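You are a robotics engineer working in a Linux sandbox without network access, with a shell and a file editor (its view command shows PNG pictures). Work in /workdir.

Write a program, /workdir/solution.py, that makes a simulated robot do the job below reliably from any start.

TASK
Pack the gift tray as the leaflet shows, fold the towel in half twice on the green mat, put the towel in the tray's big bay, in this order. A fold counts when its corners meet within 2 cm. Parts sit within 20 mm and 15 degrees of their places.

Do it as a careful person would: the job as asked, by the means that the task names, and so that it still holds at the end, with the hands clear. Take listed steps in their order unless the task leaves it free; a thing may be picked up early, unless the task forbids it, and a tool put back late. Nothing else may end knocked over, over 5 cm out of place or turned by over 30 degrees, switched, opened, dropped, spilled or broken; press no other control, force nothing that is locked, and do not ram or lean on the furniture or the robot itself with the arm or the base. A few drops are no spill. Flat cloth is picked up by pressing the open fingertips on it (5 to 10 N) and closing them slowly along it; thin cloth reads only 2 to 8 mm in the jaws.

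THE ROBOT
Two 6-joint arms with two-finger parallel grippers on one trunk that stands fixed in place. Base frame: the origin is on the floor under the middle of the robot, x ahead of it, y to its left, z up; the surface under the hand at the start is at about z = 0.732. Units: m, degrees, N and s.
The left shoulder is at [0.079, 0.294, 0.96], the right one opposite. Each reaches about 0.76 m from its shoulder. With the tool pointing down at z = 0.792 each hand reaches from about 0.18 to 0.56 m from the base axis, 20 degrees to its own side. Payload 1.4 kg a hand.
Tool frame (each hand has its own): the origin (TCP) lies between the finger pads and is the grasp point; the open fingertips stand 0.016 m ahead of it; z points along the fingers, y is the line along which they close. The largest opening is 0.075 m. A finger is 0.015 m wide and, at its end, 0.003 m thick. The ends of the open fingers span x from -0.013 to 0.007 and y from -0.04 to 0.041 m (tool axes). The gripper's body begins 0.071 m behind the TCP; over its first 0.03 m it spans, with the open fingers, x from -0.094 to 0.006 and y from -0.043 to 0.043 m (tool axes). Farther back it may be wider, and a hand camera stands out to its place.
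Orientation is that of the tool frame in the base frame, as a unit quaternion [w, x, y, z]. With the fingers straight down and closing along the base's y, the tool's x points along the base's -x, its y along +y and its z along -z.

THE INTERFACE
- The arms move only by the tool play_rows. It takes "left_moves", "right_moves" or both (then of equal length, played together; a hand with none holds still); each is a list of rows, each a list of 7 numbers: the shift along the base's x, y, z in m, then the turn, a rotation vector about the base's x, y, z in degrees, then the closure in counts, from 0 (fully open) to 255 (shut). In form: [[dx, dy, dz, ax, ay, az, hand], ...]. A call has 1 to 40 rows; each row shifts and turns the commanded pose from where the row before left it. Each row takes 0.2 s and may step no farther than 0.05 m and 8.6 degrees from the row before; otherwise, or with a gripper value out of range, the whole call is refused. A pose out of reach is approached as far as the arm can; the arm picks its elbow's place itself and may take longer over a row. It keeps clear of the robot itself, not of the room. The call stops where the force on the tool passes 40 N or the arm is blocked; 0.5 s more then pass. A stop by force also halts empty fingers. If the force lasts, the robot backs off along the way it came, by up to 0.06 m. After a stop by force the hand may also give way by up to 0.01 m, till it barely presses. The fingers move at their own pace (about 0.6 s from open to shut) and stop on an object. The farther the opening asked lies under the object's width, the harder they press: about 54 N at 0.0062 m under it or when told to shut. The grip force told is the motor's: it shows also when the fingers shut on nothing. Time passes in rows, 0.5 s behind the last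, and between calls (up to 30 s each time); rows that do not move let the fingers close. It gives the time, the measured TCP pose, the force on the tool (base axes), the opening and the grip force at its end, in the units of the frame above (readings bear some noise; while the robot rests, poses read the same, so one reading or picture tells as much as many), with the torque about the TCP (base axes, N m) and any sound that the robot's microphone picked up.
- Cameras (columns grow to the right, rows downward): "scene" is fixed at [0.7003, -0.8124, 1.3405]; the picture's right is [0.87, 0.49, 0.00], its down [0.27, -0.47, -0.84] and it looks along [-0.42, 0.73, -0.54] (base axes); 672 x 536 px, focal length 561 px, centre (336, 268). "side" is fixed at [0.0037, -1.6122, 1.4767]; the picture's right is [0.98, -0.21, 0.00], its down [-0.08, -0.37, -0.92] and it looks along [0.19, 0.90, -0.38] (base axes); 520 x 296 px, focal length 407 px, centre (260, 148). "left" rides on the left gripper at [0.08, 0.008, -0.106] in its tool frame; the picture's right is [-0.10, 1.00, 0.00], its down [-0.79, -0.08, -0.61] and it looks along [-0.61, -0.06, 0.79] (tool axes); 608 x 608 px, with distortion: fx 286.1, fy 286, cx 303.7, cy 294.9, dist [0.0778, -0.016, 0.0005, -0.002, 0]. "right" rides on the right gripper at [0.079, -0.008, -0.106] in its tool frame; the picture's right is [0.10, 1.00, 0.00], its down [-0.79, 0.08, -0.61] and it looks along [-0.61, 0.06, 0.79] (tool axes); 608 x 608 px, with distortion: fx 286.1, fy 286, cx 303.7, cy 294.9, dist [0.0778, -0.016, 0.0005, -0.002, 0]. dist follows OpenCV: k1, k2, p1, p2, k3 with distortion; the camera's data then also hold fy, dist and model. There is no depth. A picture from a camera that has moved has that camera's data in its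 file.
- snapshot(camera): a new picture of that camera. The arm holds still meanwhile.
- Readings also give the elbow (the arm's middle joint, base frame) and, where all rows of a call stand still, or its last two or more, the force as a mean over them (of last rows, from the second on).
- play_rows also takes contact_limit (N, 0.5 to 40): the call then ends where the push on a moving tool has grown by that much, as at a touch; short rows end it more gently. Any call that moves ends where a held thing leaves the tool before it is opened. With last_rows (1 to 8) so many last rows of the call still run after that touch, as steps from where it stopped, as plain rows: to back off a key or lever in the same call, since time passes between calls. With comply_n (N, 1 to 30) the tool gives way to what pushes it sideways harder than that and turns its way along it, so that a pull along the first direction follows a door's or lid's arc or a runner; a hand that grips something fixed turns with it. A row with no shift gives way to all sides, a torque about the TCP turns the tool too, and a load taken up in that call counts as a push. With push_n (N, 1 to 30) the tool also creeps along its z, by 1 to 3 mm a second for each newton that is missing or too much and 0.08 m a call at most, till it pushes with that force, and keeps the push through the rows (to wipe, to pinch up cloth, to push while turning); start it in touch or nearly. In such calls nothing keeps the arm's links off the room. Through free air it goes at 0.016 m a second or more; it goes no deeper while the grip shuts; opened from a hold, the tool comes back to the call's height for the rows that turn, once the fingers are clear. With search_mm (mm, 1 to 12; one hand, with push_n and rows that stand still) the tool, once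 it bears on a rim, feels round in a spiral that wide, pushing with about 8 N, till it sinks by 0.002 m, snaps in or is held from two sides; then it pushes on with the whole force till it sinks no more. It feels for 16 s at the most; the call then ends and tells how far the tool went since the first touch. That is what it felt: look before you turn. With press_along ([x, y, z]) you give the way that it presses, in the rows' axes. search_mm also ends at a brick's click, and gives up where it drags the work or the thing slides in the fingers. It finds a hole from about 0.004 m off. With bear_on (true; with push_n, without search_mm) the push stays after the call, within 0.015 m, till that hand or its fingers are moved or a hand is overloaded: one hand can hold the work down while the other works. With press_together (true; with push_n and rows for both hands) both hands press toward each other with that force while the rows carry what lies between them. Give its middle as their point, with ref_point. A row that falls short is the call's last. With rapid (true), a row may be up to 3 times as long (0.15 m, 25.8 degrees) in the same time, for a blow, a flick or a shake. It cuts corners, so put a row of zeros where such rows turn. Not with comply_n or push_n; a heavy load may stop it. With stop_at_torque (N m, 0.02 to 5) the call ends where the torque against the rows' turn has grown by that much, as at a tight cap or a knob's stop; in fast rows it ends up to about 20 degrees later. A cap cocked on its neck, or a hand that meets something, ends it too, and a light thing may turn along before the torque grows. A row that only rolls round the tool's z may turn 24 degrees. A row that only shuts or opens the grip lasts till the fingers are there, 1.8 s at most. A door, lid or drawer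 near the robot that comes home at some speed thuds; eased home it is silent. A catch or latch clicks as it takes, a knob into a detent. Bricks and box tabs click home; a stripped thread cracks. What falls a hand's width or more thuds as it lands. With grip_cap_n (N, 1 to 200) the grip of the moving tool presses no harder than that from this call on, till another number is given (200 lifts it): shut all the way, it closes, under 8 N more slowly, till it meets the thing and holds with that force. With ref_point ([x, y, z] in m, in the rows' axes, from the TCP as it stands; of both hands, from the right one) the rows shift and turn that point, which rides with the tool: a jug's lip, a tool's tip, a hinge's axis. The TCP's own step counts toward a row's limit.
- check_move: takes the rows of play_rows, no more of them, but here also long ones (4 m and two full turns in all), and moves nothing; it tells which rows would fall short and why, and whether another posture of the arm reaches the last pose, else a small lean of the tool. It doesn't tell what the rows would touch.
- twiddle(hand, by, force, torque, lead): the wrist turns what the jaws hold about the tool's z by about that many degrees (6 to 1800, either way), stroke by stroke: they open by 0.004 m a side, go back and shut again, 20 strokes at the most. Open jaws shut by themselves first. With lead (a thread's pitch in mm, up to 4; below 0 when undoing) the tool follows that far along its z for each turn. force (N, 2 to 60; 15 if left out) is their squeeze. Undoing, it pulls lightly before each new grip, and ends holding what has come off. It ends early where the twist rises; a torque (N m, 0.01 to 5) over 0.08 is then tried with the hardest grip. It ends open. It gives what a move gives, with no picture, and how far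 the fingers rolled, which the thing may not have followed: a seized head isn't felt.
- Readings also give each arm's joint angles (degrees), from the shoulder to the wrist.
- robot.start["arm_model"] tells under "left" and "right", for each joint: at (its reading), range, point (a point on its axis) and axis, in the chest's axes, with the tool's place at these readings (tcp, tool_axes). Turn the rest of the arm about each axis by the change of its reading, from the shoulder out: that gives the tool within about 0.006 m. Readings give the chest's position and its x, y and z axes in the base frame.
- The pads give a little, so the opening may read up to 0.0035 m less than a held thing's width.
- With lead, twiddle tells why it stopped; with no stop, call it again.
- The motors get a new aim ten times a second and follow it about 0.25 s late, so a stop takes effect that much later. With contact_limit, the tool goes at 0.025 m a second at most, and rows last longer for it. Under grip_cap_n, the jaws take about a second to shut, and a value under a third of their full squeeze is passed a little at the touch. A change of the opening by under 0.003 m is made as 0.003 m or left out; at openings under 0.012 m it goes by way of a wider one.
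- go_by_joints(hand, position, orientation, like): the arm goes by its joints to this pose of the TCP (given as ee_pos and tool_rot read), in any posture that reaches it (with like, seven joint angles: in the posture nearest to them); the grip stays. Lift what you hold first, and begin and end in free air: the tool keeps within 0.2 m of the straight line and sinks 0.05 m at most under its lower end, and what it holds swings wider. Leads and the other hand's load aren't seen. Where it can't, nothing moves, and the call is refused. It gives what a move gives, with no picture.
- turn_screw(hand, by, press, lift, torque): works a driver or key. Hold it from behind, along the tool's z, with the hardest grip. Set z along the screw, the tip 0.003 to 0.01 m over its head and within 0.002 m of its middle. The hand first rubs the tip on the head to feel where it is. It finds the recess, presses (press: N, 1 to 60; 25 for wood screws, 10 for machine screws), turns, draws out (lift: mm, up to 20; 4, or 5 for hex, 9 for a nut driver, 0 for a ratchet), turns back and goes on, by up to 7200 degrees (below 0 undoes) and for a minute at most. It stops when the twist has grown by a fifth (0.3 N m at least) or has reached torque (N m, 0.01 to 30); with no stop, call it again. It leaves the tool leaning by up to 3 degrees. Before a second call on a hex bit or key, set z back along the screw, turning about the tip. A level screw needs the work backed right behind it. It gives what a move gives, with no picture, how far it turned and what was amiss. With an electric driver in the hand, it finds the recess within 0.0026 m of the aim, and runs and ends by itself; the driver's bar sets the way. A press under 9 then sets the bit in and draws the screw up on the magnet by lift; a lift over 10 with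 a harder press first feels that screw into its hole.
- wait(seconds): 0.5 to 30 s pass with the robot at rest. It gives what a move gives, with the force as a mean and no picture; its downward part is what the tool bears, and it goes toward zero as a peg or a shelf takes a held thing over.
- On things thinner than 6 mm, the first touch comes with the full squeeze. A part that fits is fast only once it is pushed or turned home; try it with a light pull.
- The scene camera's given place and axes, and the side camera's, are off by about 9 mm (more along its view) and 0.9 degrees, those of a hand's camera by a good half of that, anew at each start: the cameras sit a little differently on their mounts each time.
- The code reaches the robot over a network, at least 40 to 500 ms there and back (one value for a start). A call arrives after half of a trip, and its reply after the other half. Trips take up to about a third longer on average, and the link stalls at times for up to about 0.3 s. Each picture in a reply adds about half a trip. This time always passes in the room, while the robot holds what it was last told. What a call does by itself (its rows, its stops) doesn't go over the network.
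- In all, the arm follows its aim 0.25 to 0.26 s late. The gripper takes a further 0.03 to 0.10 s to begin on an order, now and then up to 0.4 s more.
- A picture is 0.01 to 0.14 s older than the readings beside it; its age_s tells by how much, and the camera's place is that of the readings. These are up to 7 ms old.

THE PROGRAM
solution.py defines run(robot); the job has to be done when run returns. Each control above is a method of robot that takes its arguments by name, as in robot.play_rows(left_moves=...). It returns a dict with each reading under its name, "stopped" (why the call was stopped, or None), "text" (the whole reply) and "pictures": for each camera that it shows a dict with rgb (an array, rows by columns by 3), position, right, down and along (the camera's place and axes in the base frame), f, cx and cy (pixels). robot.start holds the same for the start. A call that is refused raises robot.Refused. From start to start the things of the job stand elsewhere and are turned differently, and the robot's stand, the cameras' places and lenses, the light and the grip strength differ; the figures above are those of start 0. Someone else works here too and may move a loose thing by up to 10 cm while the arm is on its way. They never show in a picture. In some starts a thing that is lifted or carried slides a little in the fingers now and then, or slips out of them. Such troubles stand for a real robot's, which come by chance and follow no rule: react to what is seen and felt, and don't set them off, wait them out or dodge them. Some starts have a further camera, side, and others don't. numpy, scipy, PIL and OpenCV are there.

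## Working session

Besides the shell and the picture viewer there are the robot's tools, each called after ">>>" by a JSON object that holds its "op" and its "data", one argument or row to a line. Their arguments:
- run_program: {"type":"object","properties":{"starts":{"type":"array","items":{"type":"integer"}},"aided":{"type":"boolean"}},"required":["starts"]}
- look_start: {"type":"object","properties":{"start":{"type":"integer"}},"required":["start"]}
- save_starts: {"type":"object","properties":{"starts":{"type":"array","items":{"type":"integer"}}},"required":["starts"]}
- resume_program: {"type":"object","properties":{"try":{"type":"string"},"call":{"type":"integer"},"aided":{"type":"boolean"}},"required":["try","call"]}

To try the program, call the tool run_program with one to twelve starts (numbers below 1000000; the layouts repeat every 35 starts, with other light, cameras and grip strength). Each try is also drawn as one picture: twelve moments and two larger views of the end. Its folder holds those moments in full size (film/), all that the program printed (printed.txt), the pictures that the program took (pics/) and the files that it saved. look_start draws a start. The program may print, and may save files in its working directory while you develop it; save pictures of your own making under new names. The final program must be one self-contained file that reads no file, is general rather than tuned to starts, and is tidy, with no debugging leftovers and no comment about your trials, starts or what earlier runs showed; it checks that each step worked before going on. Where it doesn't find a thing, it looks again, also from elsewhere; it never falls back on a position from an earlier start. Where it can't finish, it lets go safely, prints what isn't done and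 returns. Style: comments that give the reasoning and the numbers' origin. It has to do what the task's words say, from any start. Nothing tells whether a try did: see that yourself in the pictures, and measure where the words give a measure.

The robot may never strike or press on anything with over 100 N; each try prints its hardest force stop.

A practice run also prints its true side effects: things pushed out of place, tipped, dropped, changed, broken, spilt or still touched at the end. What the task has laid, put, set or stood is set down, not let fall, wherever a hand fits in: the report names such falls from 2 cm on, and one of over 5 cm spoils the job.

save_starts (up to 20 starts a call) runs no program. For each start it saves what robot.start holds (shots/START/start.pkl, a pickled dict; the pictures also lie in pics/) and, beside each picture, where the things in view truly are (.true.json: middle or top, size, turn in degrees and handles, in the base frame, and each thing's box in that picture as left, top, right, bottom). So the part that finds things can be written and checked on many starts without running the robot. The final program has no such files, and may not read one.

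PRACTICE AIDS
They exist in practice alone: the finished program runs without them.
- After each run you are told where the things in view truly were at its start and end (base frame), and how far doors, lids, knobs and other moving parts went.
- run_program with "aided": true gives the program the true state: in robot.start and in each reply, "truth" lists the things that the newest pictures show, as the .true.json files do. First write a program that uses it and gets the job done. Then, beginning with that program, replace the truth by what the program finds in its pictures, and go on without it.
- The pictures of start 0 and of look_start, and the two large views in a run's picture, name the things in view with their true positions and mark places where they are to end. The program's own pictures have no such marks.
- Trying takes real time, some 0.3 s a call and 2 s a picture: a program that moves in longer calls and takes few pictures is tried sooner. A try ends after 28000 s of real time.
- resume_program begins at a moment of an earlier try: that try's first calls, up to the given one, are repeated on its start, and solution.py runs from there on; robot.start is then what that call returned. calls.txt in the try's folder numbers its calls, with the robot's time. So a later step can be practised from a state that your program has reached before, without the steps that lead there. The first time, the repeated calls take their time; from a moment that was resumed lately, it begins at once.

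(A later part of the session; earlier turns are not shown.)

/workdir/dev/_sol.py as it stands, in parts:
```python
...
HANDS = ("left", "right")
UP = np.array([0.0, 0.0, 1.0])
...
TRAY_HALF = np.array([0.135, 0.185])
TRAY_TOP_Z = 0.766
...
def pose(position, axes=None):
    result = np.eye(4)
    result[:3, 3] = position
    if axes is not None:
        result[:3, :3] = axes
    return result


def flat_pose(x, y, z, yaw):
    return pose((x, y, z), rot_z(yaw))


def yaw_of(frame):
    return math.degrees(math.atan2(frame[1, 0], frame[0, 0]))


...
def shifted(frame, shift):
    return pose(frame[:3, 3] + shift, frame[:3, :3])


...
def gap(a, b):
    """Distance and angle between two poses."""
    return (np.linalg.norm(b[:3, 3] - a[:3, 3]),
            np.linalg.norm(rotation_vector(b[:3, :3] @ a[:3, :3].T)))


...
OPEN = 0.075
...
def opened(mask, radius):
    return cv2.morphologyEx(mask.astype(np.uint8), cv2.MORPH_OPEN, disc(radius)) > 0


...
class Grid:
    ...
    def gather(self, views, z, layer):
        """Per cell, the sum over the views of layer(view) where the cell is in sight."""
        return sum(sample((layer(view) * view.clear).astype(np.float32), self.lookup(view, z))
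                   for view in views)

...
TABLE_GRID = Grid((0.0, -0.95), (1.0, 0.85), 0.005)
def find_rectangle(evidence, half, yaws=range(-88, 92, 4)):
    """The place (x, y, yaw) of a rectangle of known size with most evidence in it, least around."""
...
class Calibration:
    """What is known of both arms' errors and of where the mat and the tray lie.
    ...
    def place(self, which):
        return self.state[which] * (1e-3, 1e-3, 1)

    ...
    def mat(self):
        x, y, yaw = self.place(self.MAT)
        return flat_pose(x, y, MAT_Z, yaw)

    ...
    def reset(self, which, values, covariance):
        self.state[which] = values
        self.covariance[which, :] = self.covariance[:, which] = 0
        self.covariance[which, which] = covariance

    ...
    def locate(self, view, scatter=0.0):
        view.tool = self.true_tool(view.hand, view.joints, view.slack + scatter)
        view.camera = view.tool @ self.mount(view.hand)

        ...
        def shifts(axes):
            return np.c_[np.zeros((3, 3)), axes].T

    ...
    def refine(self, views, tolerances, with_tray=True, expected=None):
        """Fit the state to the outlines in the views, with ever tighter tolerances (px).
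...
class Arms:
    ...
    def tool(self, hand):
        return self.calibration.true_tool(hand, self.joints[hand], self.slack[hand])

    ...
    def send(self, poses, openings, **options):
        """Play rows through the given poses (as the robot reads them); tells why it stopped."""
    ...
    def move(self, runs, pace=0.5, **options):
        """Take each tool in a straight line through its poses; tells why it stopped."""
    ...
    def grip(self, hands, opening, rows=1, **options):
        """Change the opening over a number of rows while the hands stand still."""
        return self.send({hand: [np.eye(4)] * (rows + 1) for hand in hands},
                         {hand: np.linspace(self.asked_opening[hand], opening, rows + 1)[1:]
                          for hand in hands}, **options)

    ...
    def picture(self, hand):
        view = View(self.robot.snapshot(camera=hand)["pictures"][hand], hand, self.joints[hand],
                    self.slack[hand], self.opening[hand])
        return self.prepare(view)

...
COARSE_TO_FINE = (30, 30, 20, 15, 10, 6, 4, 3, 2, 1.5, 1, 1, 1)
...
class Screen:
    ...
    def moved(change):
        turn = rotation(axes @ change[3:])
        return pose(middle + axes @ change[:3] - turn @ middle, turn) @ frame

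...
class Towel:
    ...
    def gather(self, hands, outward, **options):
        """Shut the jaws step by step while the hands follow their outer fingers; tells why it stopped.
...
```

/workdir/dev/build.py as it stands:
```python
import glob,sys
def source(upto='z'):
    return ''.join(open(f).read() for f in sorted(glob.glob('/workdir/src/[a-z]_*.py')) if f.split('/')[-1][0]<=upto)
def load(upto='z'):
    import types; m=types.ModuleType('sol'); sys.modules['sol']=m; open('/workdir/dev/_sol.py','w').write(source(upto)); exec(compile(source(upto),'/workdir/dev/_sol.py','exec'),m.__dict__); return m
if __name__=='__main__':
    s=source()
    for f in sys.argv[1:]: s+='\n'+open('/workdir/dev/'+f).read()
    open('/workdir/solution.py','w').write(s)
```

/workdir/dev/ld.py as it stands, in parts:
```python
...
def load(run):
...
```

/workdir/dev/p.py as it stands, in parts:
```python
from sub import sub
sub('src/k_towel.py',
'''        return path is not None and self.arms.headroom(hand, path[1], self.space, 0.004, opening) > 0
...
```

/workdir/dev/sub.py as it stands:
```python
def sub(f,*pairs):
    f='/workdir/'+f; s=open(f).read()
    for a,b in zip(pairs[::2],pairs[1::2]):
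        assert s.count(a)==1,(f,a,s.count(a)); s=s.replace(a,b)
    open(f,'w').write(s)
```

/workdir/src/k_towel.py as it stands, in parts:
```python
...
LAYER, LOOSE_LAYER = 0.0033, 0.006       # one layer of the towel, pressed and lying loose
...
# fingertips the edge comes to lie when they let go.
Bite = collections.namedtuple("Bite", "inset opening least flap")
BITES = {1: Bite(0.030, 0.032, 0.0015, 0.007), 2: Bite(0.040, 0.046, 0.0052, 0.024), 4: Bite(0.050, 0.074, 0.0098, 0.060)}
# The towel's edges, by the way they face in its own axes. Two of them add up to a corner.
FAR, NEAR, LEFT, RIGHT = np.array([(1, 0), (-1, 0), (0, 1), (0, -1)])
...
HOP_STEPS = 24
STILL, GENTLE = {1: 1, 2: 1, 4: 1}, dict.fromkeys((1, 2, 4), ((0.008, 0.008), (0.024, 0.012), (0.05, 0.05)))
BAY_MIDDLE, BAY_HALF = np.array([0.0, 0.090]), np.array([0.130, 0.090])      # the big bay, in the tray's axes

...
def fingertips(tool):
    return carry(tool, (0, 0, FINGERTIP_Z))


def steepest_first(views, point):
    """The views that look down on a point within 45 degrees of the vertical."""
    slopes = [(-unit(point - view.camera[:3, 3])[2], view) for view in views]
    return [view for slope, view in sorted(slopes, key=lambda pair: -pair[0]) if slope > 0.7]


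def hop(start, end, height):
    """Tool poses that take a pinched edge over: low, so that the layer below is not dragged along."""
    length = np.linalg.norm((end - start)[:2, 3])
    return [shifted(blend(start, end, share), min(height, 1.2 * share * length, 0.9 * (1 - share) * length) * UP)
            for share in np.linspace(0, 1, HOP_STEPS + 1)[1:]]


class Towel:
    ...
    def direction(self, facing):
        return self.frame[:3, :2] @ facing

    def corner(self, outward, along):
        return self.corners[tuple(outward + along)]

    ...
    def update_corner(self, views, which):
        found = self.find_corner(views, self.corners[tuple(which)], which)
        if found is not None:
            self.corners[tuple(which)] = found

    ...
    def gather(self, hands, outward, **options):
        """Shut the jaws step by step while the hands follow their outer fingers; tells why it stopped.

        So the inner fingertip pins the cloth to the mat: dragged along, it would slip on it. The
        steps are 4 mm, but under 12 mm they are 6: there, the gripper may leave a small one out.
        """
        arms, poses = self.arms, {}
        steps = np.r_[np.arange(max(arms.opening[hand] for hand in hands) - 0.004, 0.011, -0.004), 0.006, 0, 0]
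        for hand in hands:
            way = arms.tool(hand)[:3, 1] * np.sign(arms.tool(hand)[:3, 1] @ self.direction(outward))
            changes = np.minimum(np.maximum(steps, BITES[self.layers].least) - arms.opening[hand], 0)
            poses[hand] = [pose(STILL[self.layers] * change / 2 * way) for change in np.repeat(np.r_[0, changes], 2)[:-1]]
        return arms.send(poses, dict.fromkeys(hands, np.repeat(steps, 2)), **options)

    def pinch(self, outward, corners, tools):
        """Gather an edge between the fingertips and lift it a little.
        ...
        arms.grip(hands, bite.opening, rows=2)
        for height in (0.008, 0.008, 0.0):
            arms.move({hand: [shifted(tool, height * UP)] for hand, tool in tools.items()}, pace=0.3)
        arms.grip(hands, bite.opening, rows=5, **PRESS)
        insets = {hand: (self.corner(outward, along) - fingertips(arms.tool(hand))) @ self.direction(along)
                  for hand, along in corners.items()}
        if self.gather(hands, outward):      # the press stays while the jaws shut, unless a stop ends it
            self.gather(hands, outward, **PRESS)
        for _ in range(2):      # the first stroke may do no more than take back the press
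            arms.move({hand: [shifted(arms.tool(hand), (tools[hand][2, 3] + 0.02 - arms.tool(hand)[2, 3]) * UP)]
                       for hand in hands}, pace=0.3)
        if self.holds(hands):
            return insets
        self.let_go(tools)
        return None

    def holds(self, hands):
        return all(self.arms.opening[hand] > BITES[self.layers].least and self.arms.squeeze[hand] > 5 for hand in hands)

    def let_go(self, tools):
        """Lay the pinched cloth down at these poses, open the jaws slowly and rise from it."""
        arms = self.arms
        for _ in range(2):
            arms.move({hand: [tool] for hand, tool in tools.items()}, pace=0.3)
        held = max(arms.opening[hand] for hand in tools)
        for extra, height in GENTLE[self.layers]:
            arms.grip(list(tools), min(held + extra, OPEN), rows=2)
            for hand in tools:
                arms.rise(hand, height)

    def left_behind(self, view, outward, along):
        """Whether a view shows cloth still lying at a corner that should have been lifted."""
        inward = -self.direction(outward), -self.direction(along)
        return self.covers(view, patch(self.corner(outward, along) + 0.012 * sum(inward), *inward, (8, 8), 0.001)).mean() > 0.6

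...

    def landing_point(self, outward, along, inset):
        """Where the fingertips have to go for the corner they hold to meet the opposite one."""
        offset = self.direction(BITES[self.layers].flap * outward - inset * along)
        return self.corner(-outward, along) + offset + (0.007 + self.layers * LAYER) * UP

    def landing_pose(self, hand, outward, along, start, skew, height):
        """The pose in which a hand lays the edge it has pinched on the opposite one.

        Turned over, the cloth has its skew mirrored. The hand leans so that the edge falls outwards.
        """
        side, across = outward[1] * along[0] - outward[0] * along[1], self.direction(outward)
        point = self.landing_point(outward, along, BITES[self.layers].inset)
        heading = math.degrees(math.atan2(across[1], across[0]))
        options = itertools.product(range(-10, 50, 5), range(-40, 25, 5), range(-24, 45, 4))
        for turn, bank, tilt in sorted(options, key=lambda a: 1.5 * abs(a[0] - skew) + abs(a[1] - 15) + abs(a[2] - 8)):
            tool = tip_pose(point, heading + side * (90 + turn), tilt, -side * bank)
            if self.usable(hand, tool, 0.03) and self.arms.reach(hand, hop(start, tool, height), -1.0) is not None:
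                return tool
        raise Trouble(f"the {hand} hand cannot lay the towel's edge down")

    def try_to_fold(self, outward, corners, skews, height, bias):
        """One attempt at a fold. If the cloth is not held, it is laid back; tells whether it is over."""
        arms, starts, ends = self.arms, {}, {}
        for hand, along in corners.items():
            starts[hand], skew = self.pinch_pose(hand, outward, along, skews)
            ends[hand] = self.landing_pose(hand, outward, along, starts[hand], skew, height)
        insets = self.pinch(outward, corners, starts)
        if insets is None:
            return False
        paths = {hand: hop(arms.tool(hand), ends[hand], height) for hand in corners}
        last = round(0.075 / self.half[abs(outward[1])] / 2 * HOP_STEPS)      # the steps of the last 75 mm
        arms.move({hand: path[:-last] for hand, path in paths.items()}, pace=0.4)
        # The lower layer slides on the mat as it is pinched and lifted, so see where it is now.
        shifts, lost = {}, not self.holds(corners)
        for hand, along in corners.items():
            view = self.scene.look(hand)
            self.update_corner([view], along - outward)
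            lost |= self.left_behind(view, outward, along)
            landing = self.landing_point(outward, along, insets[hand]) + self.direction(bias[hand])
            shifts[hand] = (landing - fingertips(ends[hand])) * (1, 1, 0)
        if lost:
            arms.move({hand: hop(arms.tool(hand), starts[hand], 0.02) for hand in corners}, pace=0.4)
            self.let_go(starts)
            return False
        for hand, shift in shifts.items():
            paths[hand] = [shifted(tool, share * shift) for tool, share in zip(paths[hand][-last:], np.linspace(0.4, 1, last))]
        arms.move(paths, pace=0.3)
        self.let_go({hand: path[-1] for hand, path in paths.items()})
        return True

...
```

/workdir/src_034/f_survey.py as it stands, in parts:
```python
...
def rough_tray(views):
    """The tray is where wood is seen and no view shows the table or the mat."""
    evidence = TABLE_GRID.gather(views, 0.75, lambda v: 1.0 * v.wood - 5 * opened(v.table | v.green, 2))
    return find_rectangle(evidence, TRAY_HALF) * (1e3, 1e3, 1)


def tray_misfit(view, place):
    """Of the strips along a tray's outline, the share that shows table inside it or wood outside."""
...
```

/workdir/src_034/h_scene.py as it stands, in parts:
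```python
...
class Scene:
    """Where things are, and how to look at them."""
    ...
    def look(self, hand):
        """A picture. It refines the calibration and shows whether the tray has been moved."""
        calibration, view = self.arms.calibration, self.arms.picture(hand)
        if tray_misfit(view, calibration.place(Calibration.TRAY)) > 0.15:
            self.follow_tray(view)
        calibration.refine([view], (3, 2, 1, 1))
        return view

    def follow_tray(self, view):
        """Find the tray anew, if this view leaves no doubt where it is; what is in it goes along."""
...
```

View /workdir/pics/m.png

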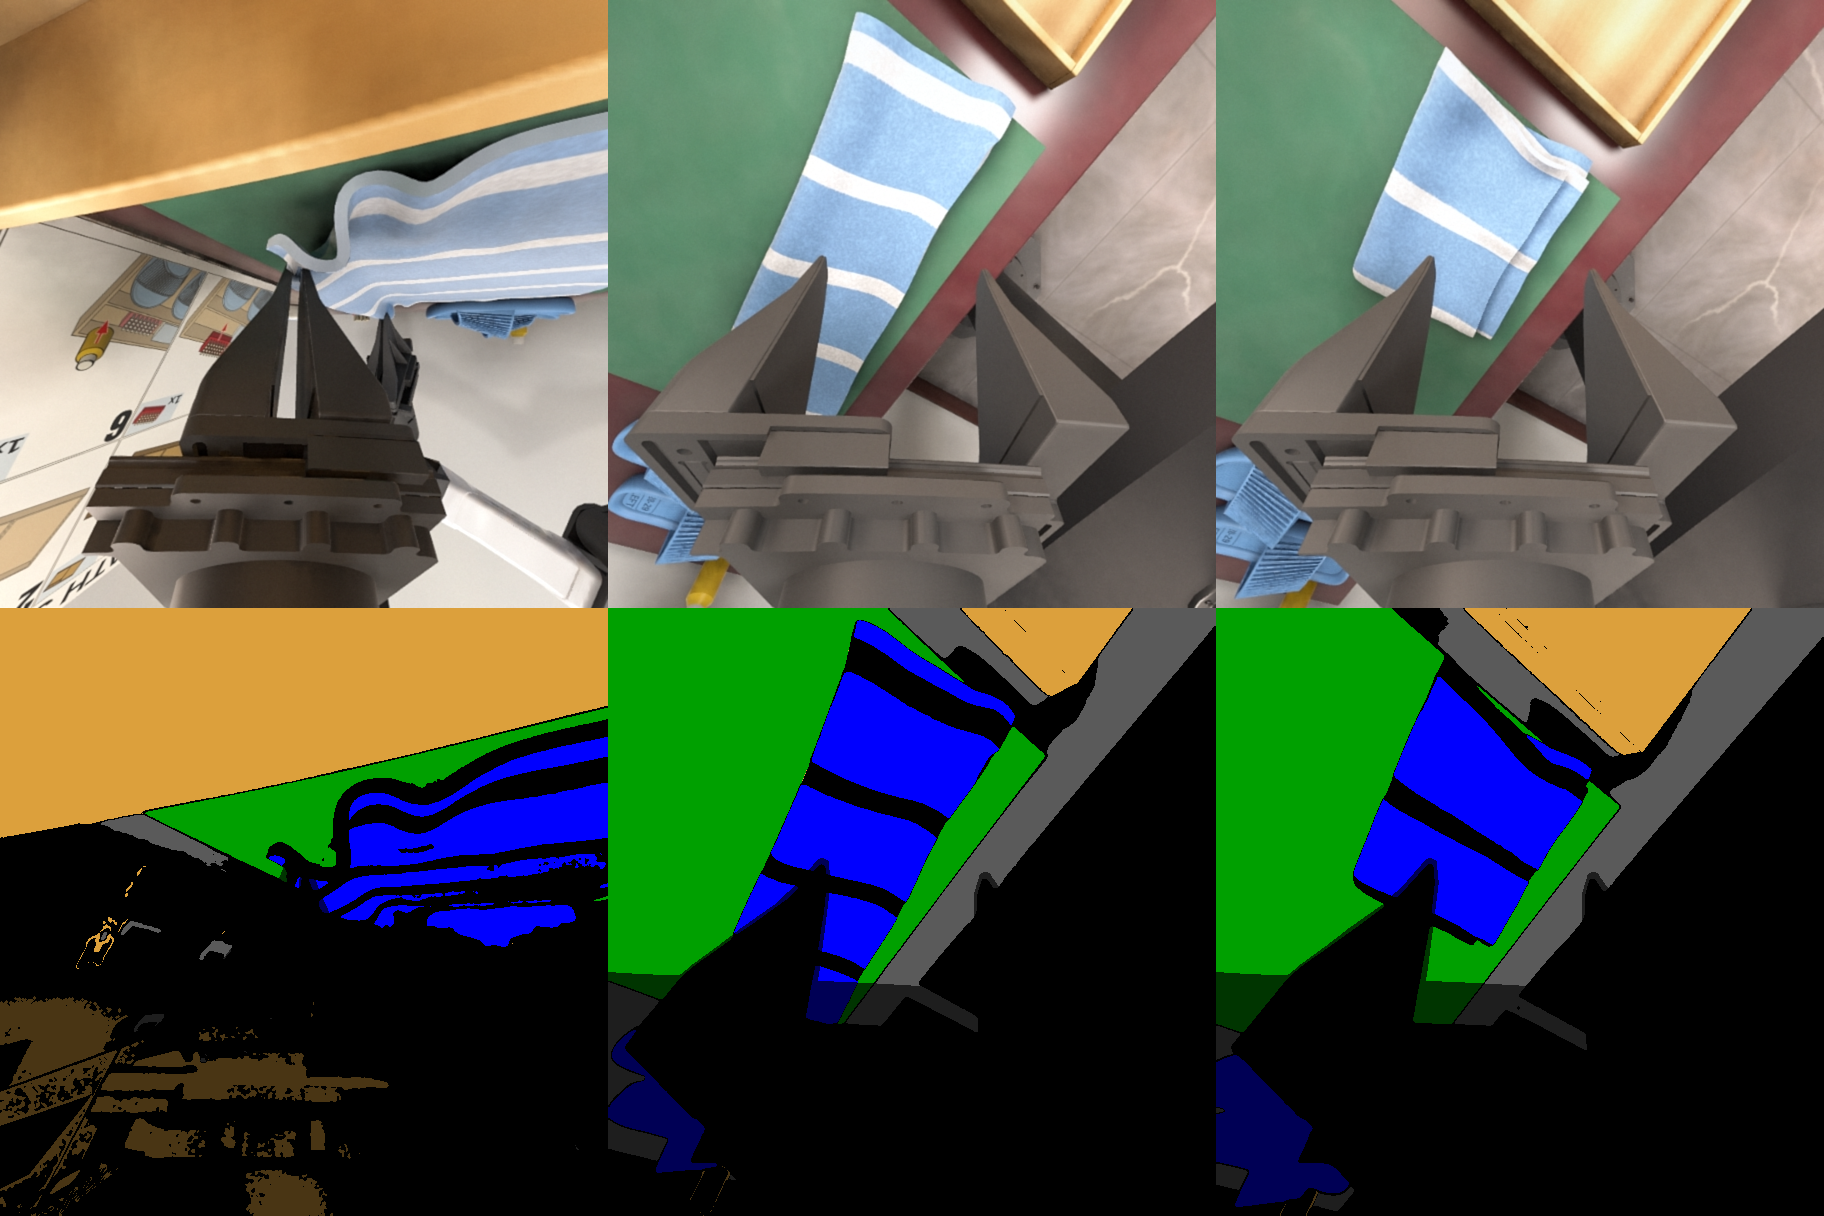

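```bash
cd /workdir; cat src/j_pack.py; grep -n "def refine" -A62 src/b_calib.py; grep -n "def outline_misses" -A25 src/b_calib.py
```

```text
# ---------------------------------------------------------------------------------------------
# Packing the parts
# ---------------------------------------------------------------------------------------------

FOAM_SQUEEZED = 0.54      # the full grip squeezes a foam slide to this share of its width


class Slip(Exception):
    """The part has left the jaws."""


class Move:
    """One part taken up and set down by one hand, with a look before every step."""

    def __init__(self, scene, part, plan):
        self.scene, self.arms, self.part, self.plan, self.hand = scene, scene.arms, part, plan, plan.hand
        self.hold, self.width = part.grips[part.holds[plan.grip]], part.width(part.holds[plan.grip])
        self.squeezed = self.width * (FOAM_SQUEEZED if part.soft else 1.0)
        self.held = inverse(self.hold)          # the part's pose in the tool frame
        self.goal = inverse(self.arms.calibration.tray) @ plan.goal      # it moves with the tray

    def approach(self):
        """Bring the open jaws around the part, if it still lies as planned; tells whether they are."""
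        arms, scene, hand, part = self.arms, self.scene, self.hand, self.part
        planned, grip = part.pose, part.grips[self.plan.grip]
        heights = (max(HOVER, SAFE_Z - (planned @ grip)[2, 3]), HOVER)
        tool = next(tool for tool in (arms.above(hand, planned @ grip, h) for h in heights) if tool is not None)
        scene.go(hand, arms.reach(hand, [tool])[0], self.plan.opening)
        for height in (HOVER / 2, 0.0):
            if not scene.recheck(part, scene.look(hand)) or not part.is_near(planned, 0.008, 6):
                return False
            tool = arms.above(hand, part.pose @ grip, height)
            if tool is None:
                return False
            if not arms.arrive(hand, tool):      # the fingers have landed on something
                self.give_up_grip()
                return False
        return True

    def close(self):
        """Shut the jaws; tells whether they hold the part."""
        arms, hand, part = self.arms, self.hand, self.part
        # The jaws centre the part and turn it square; the rest of the hand's miss stays.
        miss = inverse(arms.tool(hand)) @ part.pose @ part.grips[self.plan.grip]
        self.held = shifted(self.held, miss[:3, 3] * (1, 0, 1))
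        if not part.soft:
            arms.grip([hand], self.width - 0.002, rows=3)      # slowly, so as not to knock it
        for _ in range(3):
            if not arms.grip([hand], 0.0, rows=2):
                break
        if -0.008 < arms.opening[hand] - self.squeezed < 0.015:
            return True
        arms.grip([hand], self.plan.opening, rows=3)
        self.give_up_grip()
        return False

    def give_up_grip(self):
        """Have the part looked at afresh, and prefer other pinches from now on."""
        if self.part.pose is not None:
            self.part.lose()
        self.part.grip_costs.reshape(-1, TILTS)[self.plan.grip // TILTS] += 3

    def check(self, result=None):
        """Pass on the result of a move, unless the jaws have shut on nothing."""
        if self.arms.opening[self.hand] < self.squeezed / 2:
            raise Slip()
        return result

    def has_slid(self):
        """See how the part sits in the jaws. Under 5 mm and 7 degrees, the eyes are as likely to err."""
        squeeze = self.arms.opening[self.hand] / self.width if self.part.soft else 1.0
        seen = self.scene.in_jaws(self.part, self.held, squeeze, self.scene.look(self.hand))
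        distance, angle = gap(inverse(self.held), inverse(seen))
        if distance < 0.005 and angle < 7:
            self.held = shifted(self.held, 0.3 * carry(seen - self.held, self.part.middle))
            return False
        self.held, self.hold = seen, inverse(seen)
        return True

    def find_way(self, to_towel):
        """A path for the lifted part to above its goal, or else to the next best one; None if none."""
        hand, tray, planner = self.hand, self.arms.calibration.tray, Planner(self.scene, self.part)
        start = shifted(self.arms.tool(hand), -CARRY_LIFTS[0] * UP)
        choices = [((tray @ self.goal)[None], 0.0), planner.relays([self.goal[:3, :3]])]
        if self.scene.in_tray(tray @ self.goal):
            choices = choices[1:] if to_towel else [choices[0], planner.places(), choices[1]]
        for (goals, costs), spare in itertools.product(choices, (0.0, 0.005)):
            goals = goals + spare * (pose(UP) - np.eye(4))       # the fingertips may now reach lower
            costs = costs + planner.strain(hand, goals, self.hold[None], room=0.5)[:, 0]
            way = planner.way(hand, start, self.hold, self.width, goals, costs)
            if way:
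                self.goal = inverse(tray) @ goals[way[0]]
                return way[1]
        return None

    def carry(self, to_towel):
        """Take the lifted part over, on a new way whenever it has slid; tells whether it got there."""
        arms, hand = self.arms, self.hand
        for _ in range(4):
            path = self.find_way(to_towel)
            if path is None:
                return False
            stopped = (self.check(arms.move({hand: [arms.calibration.true_tool(hand, path[0])]}, pace=0.3))
                       or self.check(arms.follow({hand: path}, pace=0.5)))
            if not (self.has_slid() or stopped):
                break
        return not stopped

    def lower(self):
        """Set the part down on its goal; tells whether it got all the way down."""
        arms, hand, tray = self.arms, self.hand, self.arms.calibration.tray
        goal, in_tray = tray @ self.goal @ inverse(self.held), self.scene.in_tray(tray @ self.goal)
        for height in (arms.tool(hand)[2, 3] - goal[2, 3], 0.008, 0.0):
            tool = arms.above(hand, goal, height)
            if tool is None:
                return False
            if not self.check(arms.arrive(hand, tool, strokes=2)):
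                return height < 0.01 and not in_tray      # on the towel there is nothing else to meet
        if in_tray and self.part.nudge:
            self.check(arms.arrive(hand, shifted(goal, self.part.nudge * tray[:3, 1]), strokes=2))
        return True

    def deliver(self):
        """Lift, carry and lower the part. What will not go into the tray is taken to the towel."""
        for misses in range(4):
            self.check(self.arms.rise(self.hand, CARRY_LIFTS[0], pace=0.25))
            self.has_slid()
            if not self.carry(to_towel=misses > 1):
                return False
            if self.lower():
                return True
        return False

    def put_down(self):
        """With no way to go, lower the part onto whatever is under it."""
        load = np.vstack([carry(self.held, self.part.surface), hand_points(round(self.width + RELEASE_SPARE, 3))])
        headroom = self.scene.space(without=self.part).headroom(carry(self.arms.tool(self.hand), load), 0.0)
        self.arms.rise(self.hand, -headroom, pace=0.2)

    def release(self, delivered):
        """Let go, and see whether the part stays as it was set down."""
        arms, scene, hand, part = self.arms, self.scene, self.hand, self.part
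        if not delivered:
            self.put_down()
        position, axes = (arms.tool(hand) @ self.held)[:3, 3], (arms.calibration.tray @ self.goal)[:3, :3]
        expected = part.pose = scene.rested(part, pose(position, axes))
        arms.grip([hand], min(self.width + RELEASE_SPARE + 0.002, OPEN), rows=2)
        arms.rise(hand, HOVER)
        view = scene.look(hand)
        if delivered:
            scene.recheck(part, view)
        if part.pose is not None:
            if not (delivered and part.is_near(expected, 0.009, 8)):
                part.lose()
            elif scene.in_tray(part.pose):
                scene.inspect(part, view)

    def run(self):
        try:
            if not (self.approach() and self.close()):
                return
        except Trouble:
            return self.give_up_grip()
        try:
            try:
                delivered = self.deliver()
            except Trouble:
                delivered = False
            self.release(delivered)
        except Slip:
            self.part.pose = self.arms.tool(self.hand) @ self.held
            self.part.lose()


def tug(scene, part, hand, tool, shift):
    """Move a part along the table with the shut fingertips: pressed on foam, or else from behind."""
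    arms, planned = scene.arms, part.pose
    scene.go(hand, arms.reach(hand, [arms.above(hand, tool, HOVER)])[0], 0.0)
    if scene.recheck(part, scene.look(hand)) and part.is_near(planned, 0.008, 6):
        tool = shifted(tool, (part.pose - planned)[:3, 3])
        if all(end is not None and arms.arrive(hand, end) for end in (arms.above(hand, tool, z) for z in (0.03, 0.002))):
            press = dict(push_n=4, press_along=[0, 0, -1]) if part.soft else {}
            arms.grip([hand], 0.0, rows=5, **press)
            arms.move({hand: [shifted(arms.tool(hand), shift)]}, pace=0.12, **press)
            part.pose = shifted(part.pose, shift)
        part.lose()


def clear_around(scene, part):
    """Move the nearest loose neighbour that can be taken onto the towel; tells whether one was."""
    loose = [other for other in scene.others(part) if not scene.is_packed(other)]
    for other in sorted(loose, key=lambda other: gap(other.pose, part.pose)[0]):
        planner = Planner(scene, other)
        plan = gap(other.pose, part.pose)[0] < 0.2 and planner.plan_either(*planner.relays())
        if plan:
            Move(scene, other, plan).run()
            return True
    return False


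def pack(scene, part):
    """Bring one part to its place, in as many moves as that takes."""
    for _ in range(12):
        for lost in scene.parts:
            if lost.pose is None:
                scene.search(lost)
        if scene.is_packed(part):
            return
        planner = Planner(scene, part)
        plan = planner.next_move()
        way = None if plan else planner.tug()
        if plan:
            Move(scene, part, plan).run()
        elif way:
            tug(scene, part, *way)
        elif not clear_around(scene, part):
            raise Trouble(f"no hand can take the {part.name}")
    raise Trouble(f"the {part.name} did not get to its place")
379:    def refine(self, views, tolerances, with_tray=True, expected=None):
380-        """Fit the state to the outlines in the views, with ever tighter tolerances (px).
381-
382-        The state is expected to be as it is, unless told otherwise. Returns the remaining misses
383-        on the mat and on the tray.
384-        """
385-        edges = [(mat, tray if with_tray else tray[:0]) for mat, tray in map(View.fixture_edges, views)]
386-        size = len(self.state)
387-        estimate = np.r_[self.state, np.zeros(6 * len(views))]
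388-        before = estimate if expected is None else np.r_[expected, estimate[size:]]
389-        prior = np.eye(len(before)) / JOINT_SCATTER ** 2
390-        prior[:size, :size] = np.linalg.inv(self.covariance)
391-        for tolerance in tolerances:
392-            information, pull = prior.copy(), prior @ (before - estimate)
393-            for k, view in enumerate(views):
394-                own = slice(size + 6 * k, size + 6 * k + 6)
395-                self.locate(view, estimate[own])
396-                misses = np.concatenate(self.misses(view, edges[k]))
397-                slopes = np.array([np.concatenate(self.misses(view, edges[k], 0.01 * e)) - misses
398-                                   for e in np.eye(12)]).T / 0.01
399-                trust = 1 / (1 + (misses / tolerance) ** 2) ** 2
400-                trust /= max(EDGE_NOISE, tolerance / 2) ** 2
401-                link = np.zeros((12, len(before)))
402-                link[:6, self.ARM[view.hand]] = self.camera_slopes(view)
403-                link[:6, own] = link[:6, self.ARM[view.hand]][:, OFFSET]
404-                link[6:, self.MAT.start:size] = np.eye(6)
405-                information += link.T @ (slopes.T @ (slopes * trust[:, None])) @ link
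406-                pull -= link.T @ (slopes.T @ (trust * misses))
407-            estimate = estimate + np.linalg.solve(information, pull)
408-            self.state = estimate[:size].copy()
409-        self.covariance = np.linalg.inv(information)[:size, :size]
410-        for k, view in enumerate(views):
411-            self.locate(view, estimate[size + 6 * k:size + 6 * k + 6])
412-        misses = [self.misses(view, edge) for view, edge in zip(views, edges)]
413-        return [np.abs(np.concatenate(kind)) for kind in zip(*misses)]
278:def outline_misses(camera, rays, place, half, heights):
279-    """By how many pixels rays pass outside the silhouette of an upright box at (x, y, yaw)."""
280-    rays = rays @ camera[:3, :3].T
281-    sides = []
282-    for z in heights:
283-        depth = (z - camera[2, 3]) / np.minimum(rays[:, 2:], -1e-3)
284-        local = (camera[:2, 3] + rays[:, :2] * depth - place[:2]) @ rot_z(place[2])[:2, :2]
285-        sides.append(np.c_[local - half, -local - half] / depth)
286-    return 286 * np.min(sides, axis=0).max(1)
287-
288-
289-class Calibration:
290-    """What is known of both arms' errors and of where the mat and the tray lie.
291-
292-    Every picture that shows their outlines refines it, as in a Kalman filter.
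293-    """
294-    ARM = {"left": slice(0, 24), "right": slice(24, 48)}
295-    MAT, TRAY = slice(48, 51), slice(51, 54)      # x and y in mm, yaw in degrees
296-
297-    def __init__(self):
298-        self.state = np.r_[ARM_TYPICAL, ARM_TYPICAL, np.zeros(6)]
299-        self.covariance = np.diag(np.r_[ARM_SPREAD, ARM_SPREAD, [40, 40, 8] * 2] ** 2)
300-
301-    def place(self, which):
302-        return self.state[which] * (1e-3, 1e-3, 1)
303-
```

```bash
cd /workdir; grep -n "def find_rectangle" -A22 src/*.py; grep -n "def reset" -A8 src/b_calib.py; grep -n "rough_tray\|tray_misfit" src/*.py; cat dev/sub.py
```

```text
src/b_calib.py:182:def find_rectangle(evidence, half, yaws=range(-88, 92, 4)):
src/b_calib.py-183-    """The place (x, y, yaw) of a rectangle of known size with most evidence in it, least around."""
src/b_calib.py-184-    border = 0.025
src/b_calib.py-185-    reach = int(np.linalg.norm(half + border) / TABLE_GRID.cell) + 1
src/b_calib.py-186-    offsets = np.stack(np.mgrid[-reach:reach + 1, -reach:reach + 1], -1) * TABLE_GRID.cell
src/b_calib.py-187-    best = (-math.inf, None)
src/b_calib.py-188-    for yaw in yaws:
src/b_calib.py-189-        outside = (np.abs(offsets @ rot_z(yaw)[:2, :2]) - half).max(-1)
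src/b_calib.py-190-        inside, around = outside <= 0, (outside > 0) & (outside <= border)
src/b_calib.py-191-        score = cv2.filter2D(np.clip(evidence, -1, 1).astype(np.float32), -1,
src/b_calib.py-192-                             (inside / inside.sum() - around / around.sum() / 2).astype(np.float32),
src/b_calib.py-193-                             borderType=cv2.BORDER_CONSTANT)
src/b_calib.py-194-        cell = np.unravel_index(score.argmax(), score.shape)
src/b_calib.py-195-        if score[cell] > best[0]:
src/b_calib.py-196-            best = (score[cell], np.append(TABLE_GRID.points[cell], yaw))
src/b_calib.py-197-    return best[1]
src/b_calib.py-198-
src/b_calib.py-199-
src/b_calib.py-200-# ---------------------------------------------------------------------------------------------
src/b_calib.py-201-# Calibration
src/b_calib.py-202-# ---------------------------------------------------------------------------------------------
src/b_calib.py-203-
src/b_calib.py-204-# Per arm: joint offsets (degrees), sag (degrees per N m), turn (degrees) and shift (mm) of its
314:    def reset(self, which, values, covariance):
315-        self.state[which] = values
316-        self.covariance[which, :] = self.covariance[:, which] = 0
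317-        self.covariance[which, which] = covariance
318-
319-    def set_mount(self, hand, change, covariance):
320-        first = self.ARM[hand].start
321-        self.reset(slice(first + MOUNT.start, first + MOUNT.stop), change, covariance)
322-
src/f_survey.py:42:    typical[Calibration.TRAY] = calibration.state[Calibration.TRAY] = rough_tray(views)
src/f_survey.py:47:def rough_tray(views):
src/f_survey.py:53:def tray_misfit(view, place):
src/h_scene.py:80:        if tray_misfit(view, calibration.place(Calibration.TRAY)) > 0.15:
src/h_scene.py:90:        trial.reset(Calibration.TRAY, rough_tray([view]), np.diag([20, 20, 4]) ** 2)
src/h_scene.py:92:        if tray_misfit(view, trial.place(Calibration.TRAY)) < 0.05 and gap(before, trial.tray)[0] < 0.12:
def sub(f,*pairs):
    f='/workdir/'+f; s=open(f).read()
    for a,b in zip(pairs[::2],pairs[1::2]):
        assert s.count(a)==1,(f,a,s.count(a)); s=s.replace(a,b)
    open(f,'w').write(s)
```

```bash
cd /workdir/dev; python3 - <<'E'
from sub import sub
sub('src/f_survey.py','''def rough_tray(views):
    """The tray is where wood is seen and no view shows the table or the mat."""
    evidence = TABLE_GRID.gather(views, 0.75, lambda v: 1.0 * v.wood - 5 * opened(v.table | v.green, 2))
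    return find_rectangle(evidence, TRAY_HALF) * (1e3, 1e3, 1)
''','''def rough_tray(views):
    """The tray is where wood is seen and no view shows the table or the mat."""
    evidence = TABLE_GRID.gather(views, 0.75, lambda v: 1.0 * v.wood - 5 * opened(v.table | v.green, 2))
    return find_rectangle(evidence, TRAY_HALF, range(-40, 41, 4)) * (1e3, 1e3, 1)
''')
sub('src/h_scene.py','''        """A picture. It refines the calibration and shows whether the tray has been moved."""
        calibration, view = self.arms.calibration, self.arms.picture(hand)
        if tray_misfit(view, calibration.place(Calibration.TRAY)) > 0.15:
''','''        """A picture. It refines the calibration and, unless too close, shows whether the tray has been moved."""
        calibration, view = self.arms.calibration, self.arms.picture(hand)
        if view.camera[2, 3] > TRAY_TOP_Z + 0.12 and tray_misfit(view, calibration.place(Calibration.TRAY)) > 0.15:
''','''        if tray_misfit(view, trial.place(Calibration.TRAY)) < 0.05 and gap(before, trial.tray)[0] < 0.12:
''','''        settled = (np.sqrt(np.diag(trial.covariance)[Calibration.TRAY]) < (4, 4, 1.5)).all()      # one edge is not enough
        if settled and tray_misfit(view, trial.place(Calibration.TRAY)) < 0.05 and gap(before, trial.tray)[0] < 0.12:
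''')
E
cat > t_h3.py <<'E'
from ld import *
import sys
rng=np.random.default_rng(0)
for run in sys.argv[1:]:
    arms,V,d,G=load(run); sc=Scene(arms); c=arms.calibration; s0,c0=c.state.copy(),c.covariance.copy()
    t=[t for t in d['T'].values() if 'tray' in t['name'] and t.get('centre',t.get('top'))[2]>.74][0]; true=G@flat_pose(*t.get('centre',t.get('top'))[:2],.735,0)
    s0[51:]=true[0,3]*1e3,true[1,3]*1e3,yaw_of(true); n=0; res=[]
    for v in V[15::2]:
        if v.hand not in HANDS: continue
        c.state,c.covariance=s0.copy(),c0.copy(); c.locate(v)
        high=v.camera[2,3]>TRAY_TOP_Z+.12; m0=tray_misfit(v,c.place(c.TRAY))
        a=rng.uniform(0,6.28); c.state[51:]+=np.r_[np.cos(a),np.sin(a),0]*rng.uniform(30,100)+(0,0,rng.uniform(-15,15)); b=c.tray
        m=tray_misfit(v,c.place(c.TRAY))
        if high and m>.15:
            sc.follow_tray(v); res.append('%.2f:'%m0+('kept' if gap(b,c.tray)[0]<1e-6 else '%.0f/%.0f'%(gap(c.tray,true)[0]*1e3,gap(c.tray,true)[1])))
        elif m0>.1: res.append('low%.2f'%m0)
    print(run,*res); del V,d
E
python3 t_h3.py 035_start56 032_start21
```

```text
035_start56 low0.23 0.00:4/1 0.00:kept
032_start21 0.00:kept 0.00:kept 0.00:kept 0.00:kept 0.00:kept 0.00:kept 0.00:kept 0.00:kept 0.00:kept
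```

```bash
cd /workdir/dev; cat > t_h4.py <<'E'
from ld import *
import sys
rng=np.random.default_rng(0)
for run in sys.argv[1:]:
    arms,V,d,G=load(run); sc=Scene(arms); c=arms.calibration; s0,c0=c.state.copy(),c.covariance.copy(); true=c.tray
    for k,v in list(enumerate(V))[15:]:
        if v.hand not in HANDS: continue
        c.state,c.covariance=s0.copy(),c0.copy(); c.locate(v)
        high=v.camera[2,3]>TRAY_TOP_Z+.12
        a=rng.uniform(0,6.28); c.state[51:]+=np.r_[np.cos(a),np.sin(a),0]*rng.uniform(30,100)+(0,0,rng.uniform(-15,15)); b=c.tray
        m=tray_misfit(v,c.place(c.TRAY))
        if high and m>.15:
            trial=copy.deepcopy(c); r=rough_tray([v]); trial.reset(Calibration.TRAY,r,np.diag([20,20,4])**2); ms=trial.refine([v],COARSE_TO_FINE)[1]
            print(k,v.hand,v.camera[:3,3].round(2),'m%.2f'%m,(r-s0[51:]).round(),(trial.state[51:]-s0[51:]).round(),np.sqrt(np.diag(trial.covariance)[51:]).round(1),'%.2f'%tray_misfit(v,trial.place(c.TRAY)),len(ms),np.median(ms).round(1) if len(ms) else 0)
    del V,d
E
python3 t_h4.py 032_start21
```

```text
25 right [ 0.33 -0.49  0.89] m0.26 [ -0. -13.  -0.] [-0. -0. -0.] [6.  4.  0.4] 0.00 171 0.1
27 right [ 0.41 -0.39  0.97] m0.40 [ 15. -18.  -0.] [ 0. -1.  0.] [6.  4.1 0.4] 0.00 172 0.1
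36 right [ 0.32 -0.58  0.89] m0.28 [30. -8. -4.] [26. -2. -0.] [6.5 4.2 0.4] 0.26 81 0.1
38 right [ 0.42 -0.48  0.97] m0.27 [ 10. -13.  -0.] [ 1. -2. -0.] [6.  4.1 0.4] 0.00 126 0.1
53 right [ 0.52 -0.34  0.92] m0.23 [ 10. -28.  -0.] [-1.  0.  0.] [6.  4.2 0.4] 0.00 119 0.1
64 right [ 0.52 -0.41  0.92] m0.26 [ 10. -18.  -0.] [-1.  1.  0.] [6.  4.1 0.4] 0.00 159 0.2
73 right [ 0.49 -0.54  0.89] m0.24 [30. -8. -4.] [ 2. -0.  0.] [6.1 4.1 0.4] 0.00 210 0.1
75 right [ 0.48 -0.5   0.94] m0.20 [ 45. -13.  -4.] [2. 1. 0.] [6.1 4.1 0.4] 0.00 142 0.7
76 right [ 0.51 -0.53  1.01] m0.29 [-5. -3. -0.] [-0. -1.  0.] [6.  4.  0.4] 0.00 230 0.1
78 right [ 0.5  -0.12  1.01] m0.25 [-10. 427.   4.] [-10. 389.   0.] [20.   4.   0.5] 0.28 62 0.5
79 right [ 0.46 -0.26  0.93] m0.39 [240.  77.  28.] [303.  77.   0.] [ 5.8 20.   0.4] 0.39 94 0.1
86 right [ 0.43 -0.12  1.01] m0.30 [-335.  262.   -0.] [-288.  262.    0.] [ 6.6 20.   1.9] 0.45 35 38.8
87 right [ 0.5  -0.2   1.01] m0.40 [-5. 12.  4.] [-0.  1.  0.] [6.  4.  0.4] 0.00 116 0.2
90 left [ 0.35 -0.05  0.91] m0.23 [40. 32.  4.] [-2.  3.  0.] [6.1 4.  0.5] 0.00 111 2.2
91 right [ 0.44 -0.05  1.  ] m0.27 [-335.  342.   -0.] [-294.  345.    5.] [11.5 20.   3.4] 0.44 36 26.4
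93 right [ 0.37 -0.22  0.9 ] m0.26 [-15.  17.   8.] [-15.   1.   0.] [20.   3.9  0.4] 0.00 81 0.2
94 right [ 0.36 -0.14  0.92] m0.41 [ 5. 12. -0.] [5. 1. 0.] [20.   4.   0.4] 0.00 108 0.2
95 right [ 0.5  -0.34  1.01] m0.46 [-0.  7. -0.] [0. 1. 0.] [6.  4.  0.4] 0.00 188 0.1
```

```bash
cd /workdir/dev; python3 - <<'E'
from sub import sub
sub('src/h_scene.py','''(np.sqrt(np.diag(trial.covariance)[Calibration.TRAY]) < (4, 4, 1.5)).all()      # one edge is not enough''','''np.diag(trial.covariance)[Calibration.TRAY].max() < 10 ** 2      # one edge alone leaves it at 20 mm''')

sub('src/k_towel.py',
'''Bite = collections.namedtuple("Bite", "inset opening least flap")
BITES = {1: Bite(0.030, 0.032, 0.0015, 0.007), 2: Bite(0.040, 0.046, 0.0052, 0.024), 4: Bite(0.050, 0.074, 0.0098, 0.060)}
''','''Bite = collections.namedtuple("Bite", "inset opening least flap pinned release")
BITES = {1: Bite(0.030, 0.032, 0.0015, 0.007, False, [(0.044, 0.07)]),
         2: Bite(0.040, 0.046, 0.0052, 0.026, True, [(0.015, 0.008), (0.031, 0.012), (0.057, 0.05)]),
         4: Bite(0.050, 0.074, 0.0098, 0.060, False, [(OPEN, 0.07)])}
Hold = collections.namedtuple("Hold", "inset farthest")
''',
'''STILL, GENTLE = {1: 1, 2: 1, 4: 1}, dict.fromkeys((1, 2, 4), ((0.008, 0.008), (0.024, 0.012), (0.05, 0.05)))
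''','''DESCENT = {1: 0.9, 2: 0.9, 4: 0.9}
''',
'''within 45 degrees of the vertical''','''within 53 degrees of the vertical''',
'''if slope > 0.7]''','''if slope > 0.6]''',
'''def hop(start, end, height):''','''def hop(start, end, height, descent=0.9):''',
'''0.9 * (1 - share) * length)''','''descent * (1 - share) * length)''',
'''        arms, poses = self.arms, {}
        steps = np.r_[np.arange(max(arms.opening[hand] for hand in hands) - 0.004, 0.011, -0.004), 0.006, 0, 0]
        for hand in hands:
            way = arms.tool(hand)[:3, 1] * np.sign(arms.tool(hand)[:3, 1] @ self.direction(outward))
            changes = np.minimum(np.maximum(steps, BITES[self.layers].least) - arms.opening[hand], 0)
            poses[hand] = [pose(STILL[self.layers] * change / 2 * way) for change in np.repeat(np.r_[0, changes], 2)[:-1]]
        return arms.send(poses, dict.fromkeys(hands, np.repeat(steps, 2)), **options)
''','''        arms, bite, poses = self.arms, BITES[self.layers], {}
        steps = np.r_[np.arange(max(arms.opening[hand] for hand in hands) - 0.004, 0.011, -0.004), 0.006, 0, 0]
        steps = np.repeat(steps, 1 + bite.pinned)      # the hand follows a row after each step
        for hand in hands:
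            way = arms.tool(hand)[:3, 1] * np.sign(arms.tool(hand)[:3, 1] @ self.direction(outward))
            changes = np.minimum(np.maximum(steps[:-1], bite.least) - arms.opening[hand], 0)
            poses[hand] = [pose(bite.pinned * change / 2 * way) for change in np.r_[0, 0, changes]]
        return arms.send(poses, dict.fromkeys(hands, steps), **options)
''',
'''        for _ in range(2):      # the first stroke may do no more than take back the press
            arms.move({hand: [shifted(arms.tool(hand), (tools[hand][2, 3] + 0.02 - arms.tool(hand)[2, 3]) * UP)]
                       for hand in hands}, pace=0.3)
        if self.holds(hands):
            return insets
''','''        track = {hand: [fingertips(arms.tool(hand))] for hand in hands}
        for _ in range(2):      # the first stroke may do no more than take back the press
            arms.move({hand: [shifted(arms.tool(hand), (tools[hand][2, 3] + 0.02 - arms.tool(hand)[2, 3]) * UP)]
                       for hand in hands}, pace=0.3)
            for hand in hands:
                track[hand].append(fingertips(arms.tool(hand)))
        if self.holds(hands):
            return {hand: Hold(insets[hand], max(track[hand], key=self.direction(outward).dot)) for hand in hands}
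''',
'''        held = max(arms.opening[hand] for hand in tools)
        for extra, height in GENTLE[self.layers]:
            arms.grip(list(tools), min(held + extra, OPEN), rows=2)
''','''        for opening, height in BITES[self.layers].release:
            arms.grip(list(tools), opening, rows=4)
''',
'''    def landing_point(self, outward, along, inset):
        """Where the fingertips have to go for the corner they hold to meet the opposite one."""
        offset = self.direction(BITES[self.layers].flap * outward - inset * along)
        return self.corner(-outward, along) + offset + (0.007 + self.layers * LAYER) * UP
''','''    def landing_point(self, outward, along, inset, flap):
        """Where the fingertips have to go for the corner they hold to meet the opposite one."""
        offset = self.direction(flap * outward - inset * along)
        return self.corner(-outward, along) + offset + (0.007 + self.layers * LAYER) * UP

    def flap(self, outward, along, hold):
        """How far beyond the fingertips a held edge will come to lie.

        A single layer is gathered now more, now less. But the pinch draws it taut, so what is
        missing between the opposite edge and the fingertips is in the jaws; 0.7 of that unrolls.
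        """
        if self.layers > 1:
            return BITES[self.layers].flap
        taut = (hold.farthest - self.corner(-outward, along)) @ self.direction(outward)
        return 0.7 * np.clip(2 * np.abs(outward) @ self.half - taut, 0.010, 0.032)
''',
'''self.landing_point(outward, along, BITES[self.layers].inset)''','''self.landing_point(outward, along, BITES[self.layers].inset, BITES[self.layers].flap)''',
'''hop(start, tool, height), -1.0)''','''hop(start, tool, height, DESCENT[self.layers]), -1.0)''',
'''        insets = self.pinch(outward, corners, starts)
        if insets is None:
            return False
        paths = {hand: hop(arms.tool(hand), ends[hand], height) for hand in corners}
''','''        holds = self.pinch(outward, corners, starts)
        if holds is None:
            return False
        paths = {hand: hop(arms.tool(hand), ends[hand], height, DESCENT[self.layers]) for hand in corners}
''',
'''            self.update_corner([view], along - outward)
            lost |= self.left_behind(view, outward, along)
            landing = self.landing_point(outward, along, insets[hand]) + self.direction(bias[hand])
            shifts[hand] = (landing - fingertips(ends[hand])) * (1, 1, 0)
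''','''            self.update_corner([view], along - outward)
            lost |= self.left_behind(view, outward, along)
            landing = self.landing_point(outward, along, holds[hand].inset, self.flap(outward, along, holds[hand]))
            shifts[hand] = (landing + self.direction(bias[hand]) - fingertips(ends[hand])) * (1, 1, 0)
''')
E
sed -n '/def try_to_fold/,/def hanging_pose/p' ../src/k_towel.py
```

```text
    def try_to_fold(self, outward, corners, skews, height, bias):
        """One attempt at a fold. If the cloth is not held, it is laid back; tells whether it is over."""
        arms, starts, ends = self.arms, {}, {}
        for hand, along in corners.items():
            starts[hand], skew = self.pinch_pose(hand, outward, along, skews)
            ends[hand] = self.landing_pose(hand, outward, along, starts[hand], skew, height)
        holds = self.pinch(outward, corners, starts)
        if holds is None:
            return False
        paths = {hand: hop(arms.tool(hand), ends[hand], height, DESCENT[self.layers]) for hand in corners}
        last = round(0.075 / self.half[abs(outward[1])] / 2 * HOP_STEPS)      # the steps of the last 75 mm
        arms.move({hand: path[:-last] for hand, path in paths.items()}, pace=0.4)
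        # The lower layer slides on the mat as it is pinched and lifted, so see where it is now.
        shifts, lost = {}, not self.holds(corners)
        for hand, along in corners.items():
            view = self.scene.look(hand)
            self.update_corner([view], along - outward)
            lost |= self.left_behind(view, outward, along)
            landing = self.landing_point(outward, along, holds[hand].inset, self.flap(outward, along, holds[hand]))
            shifts[hand] = (landing + self.direction(bias[hand]) - fingertips(ends[hand])) * (1, 1, 0)
        if lost:
            arms.move({hand: hop(arms.tool(hand), starts[hand], 0.02) for hand in corners}, pace=0.4)
            self.let_go(starts)
            return False
        for hand, shift in shifts.items():
            paths[hand] = [shifted(tool, share * shift) for tool, share in zip(paths[hand][-last:], np.linspace(0.4, 1, last))]
        arms.move(paths, pace=0.3)
        self.let_go({hand: path[-1] for hand, path in paths.items()})
        return True

    def fold(self, outward, corners, skews, height, bias):
        """Take the edge that faces `outward` over to the opposite one; each hand holds one corner."""
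        for _ in range(4):
            if self.try_to_fold(outward, corners, skews, height, bias):
                break
            self.measure()
        else:
            raise Trouble("the towel could not be held")
        self.frame = shifted(self.frame, -self.direction(outward * self.half / 2))
        self.layers, self.half = 2 * self.layers, self.half * (1 - np.abs(outward) / 2)
        self.measure()

    def fold_first(self):
        """The far edge onto the near one, with both hands.

        The hands part by 6 mm to take up slack. The upper layer is laid a little to the right, as
        the second fold will push its left edge out by 16 mm on the inside of the bend.
        """
        self.frame = self.arms.calibration.mat
        self.measure()
        self.fold(FAR, {"right": RIGHT, "left": LEFT}, range(0, 50, 5), 0.055,
                  {"right": 0.012 * RIGHT + 0.002 * NEAR, "left": 0.006 * RIGHT + 0.002 * FAR})

    def fold_second(self):
        """The left end onto the right one, held near its loose corners."""
        self.fold(LEFT, {"left": NEAR}, [0], 0.08, {"left": 0.001 * RIGHT})

    # ---- Putting it in the tray

    def hanging_pose(self, point, heading, lean=0):
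```

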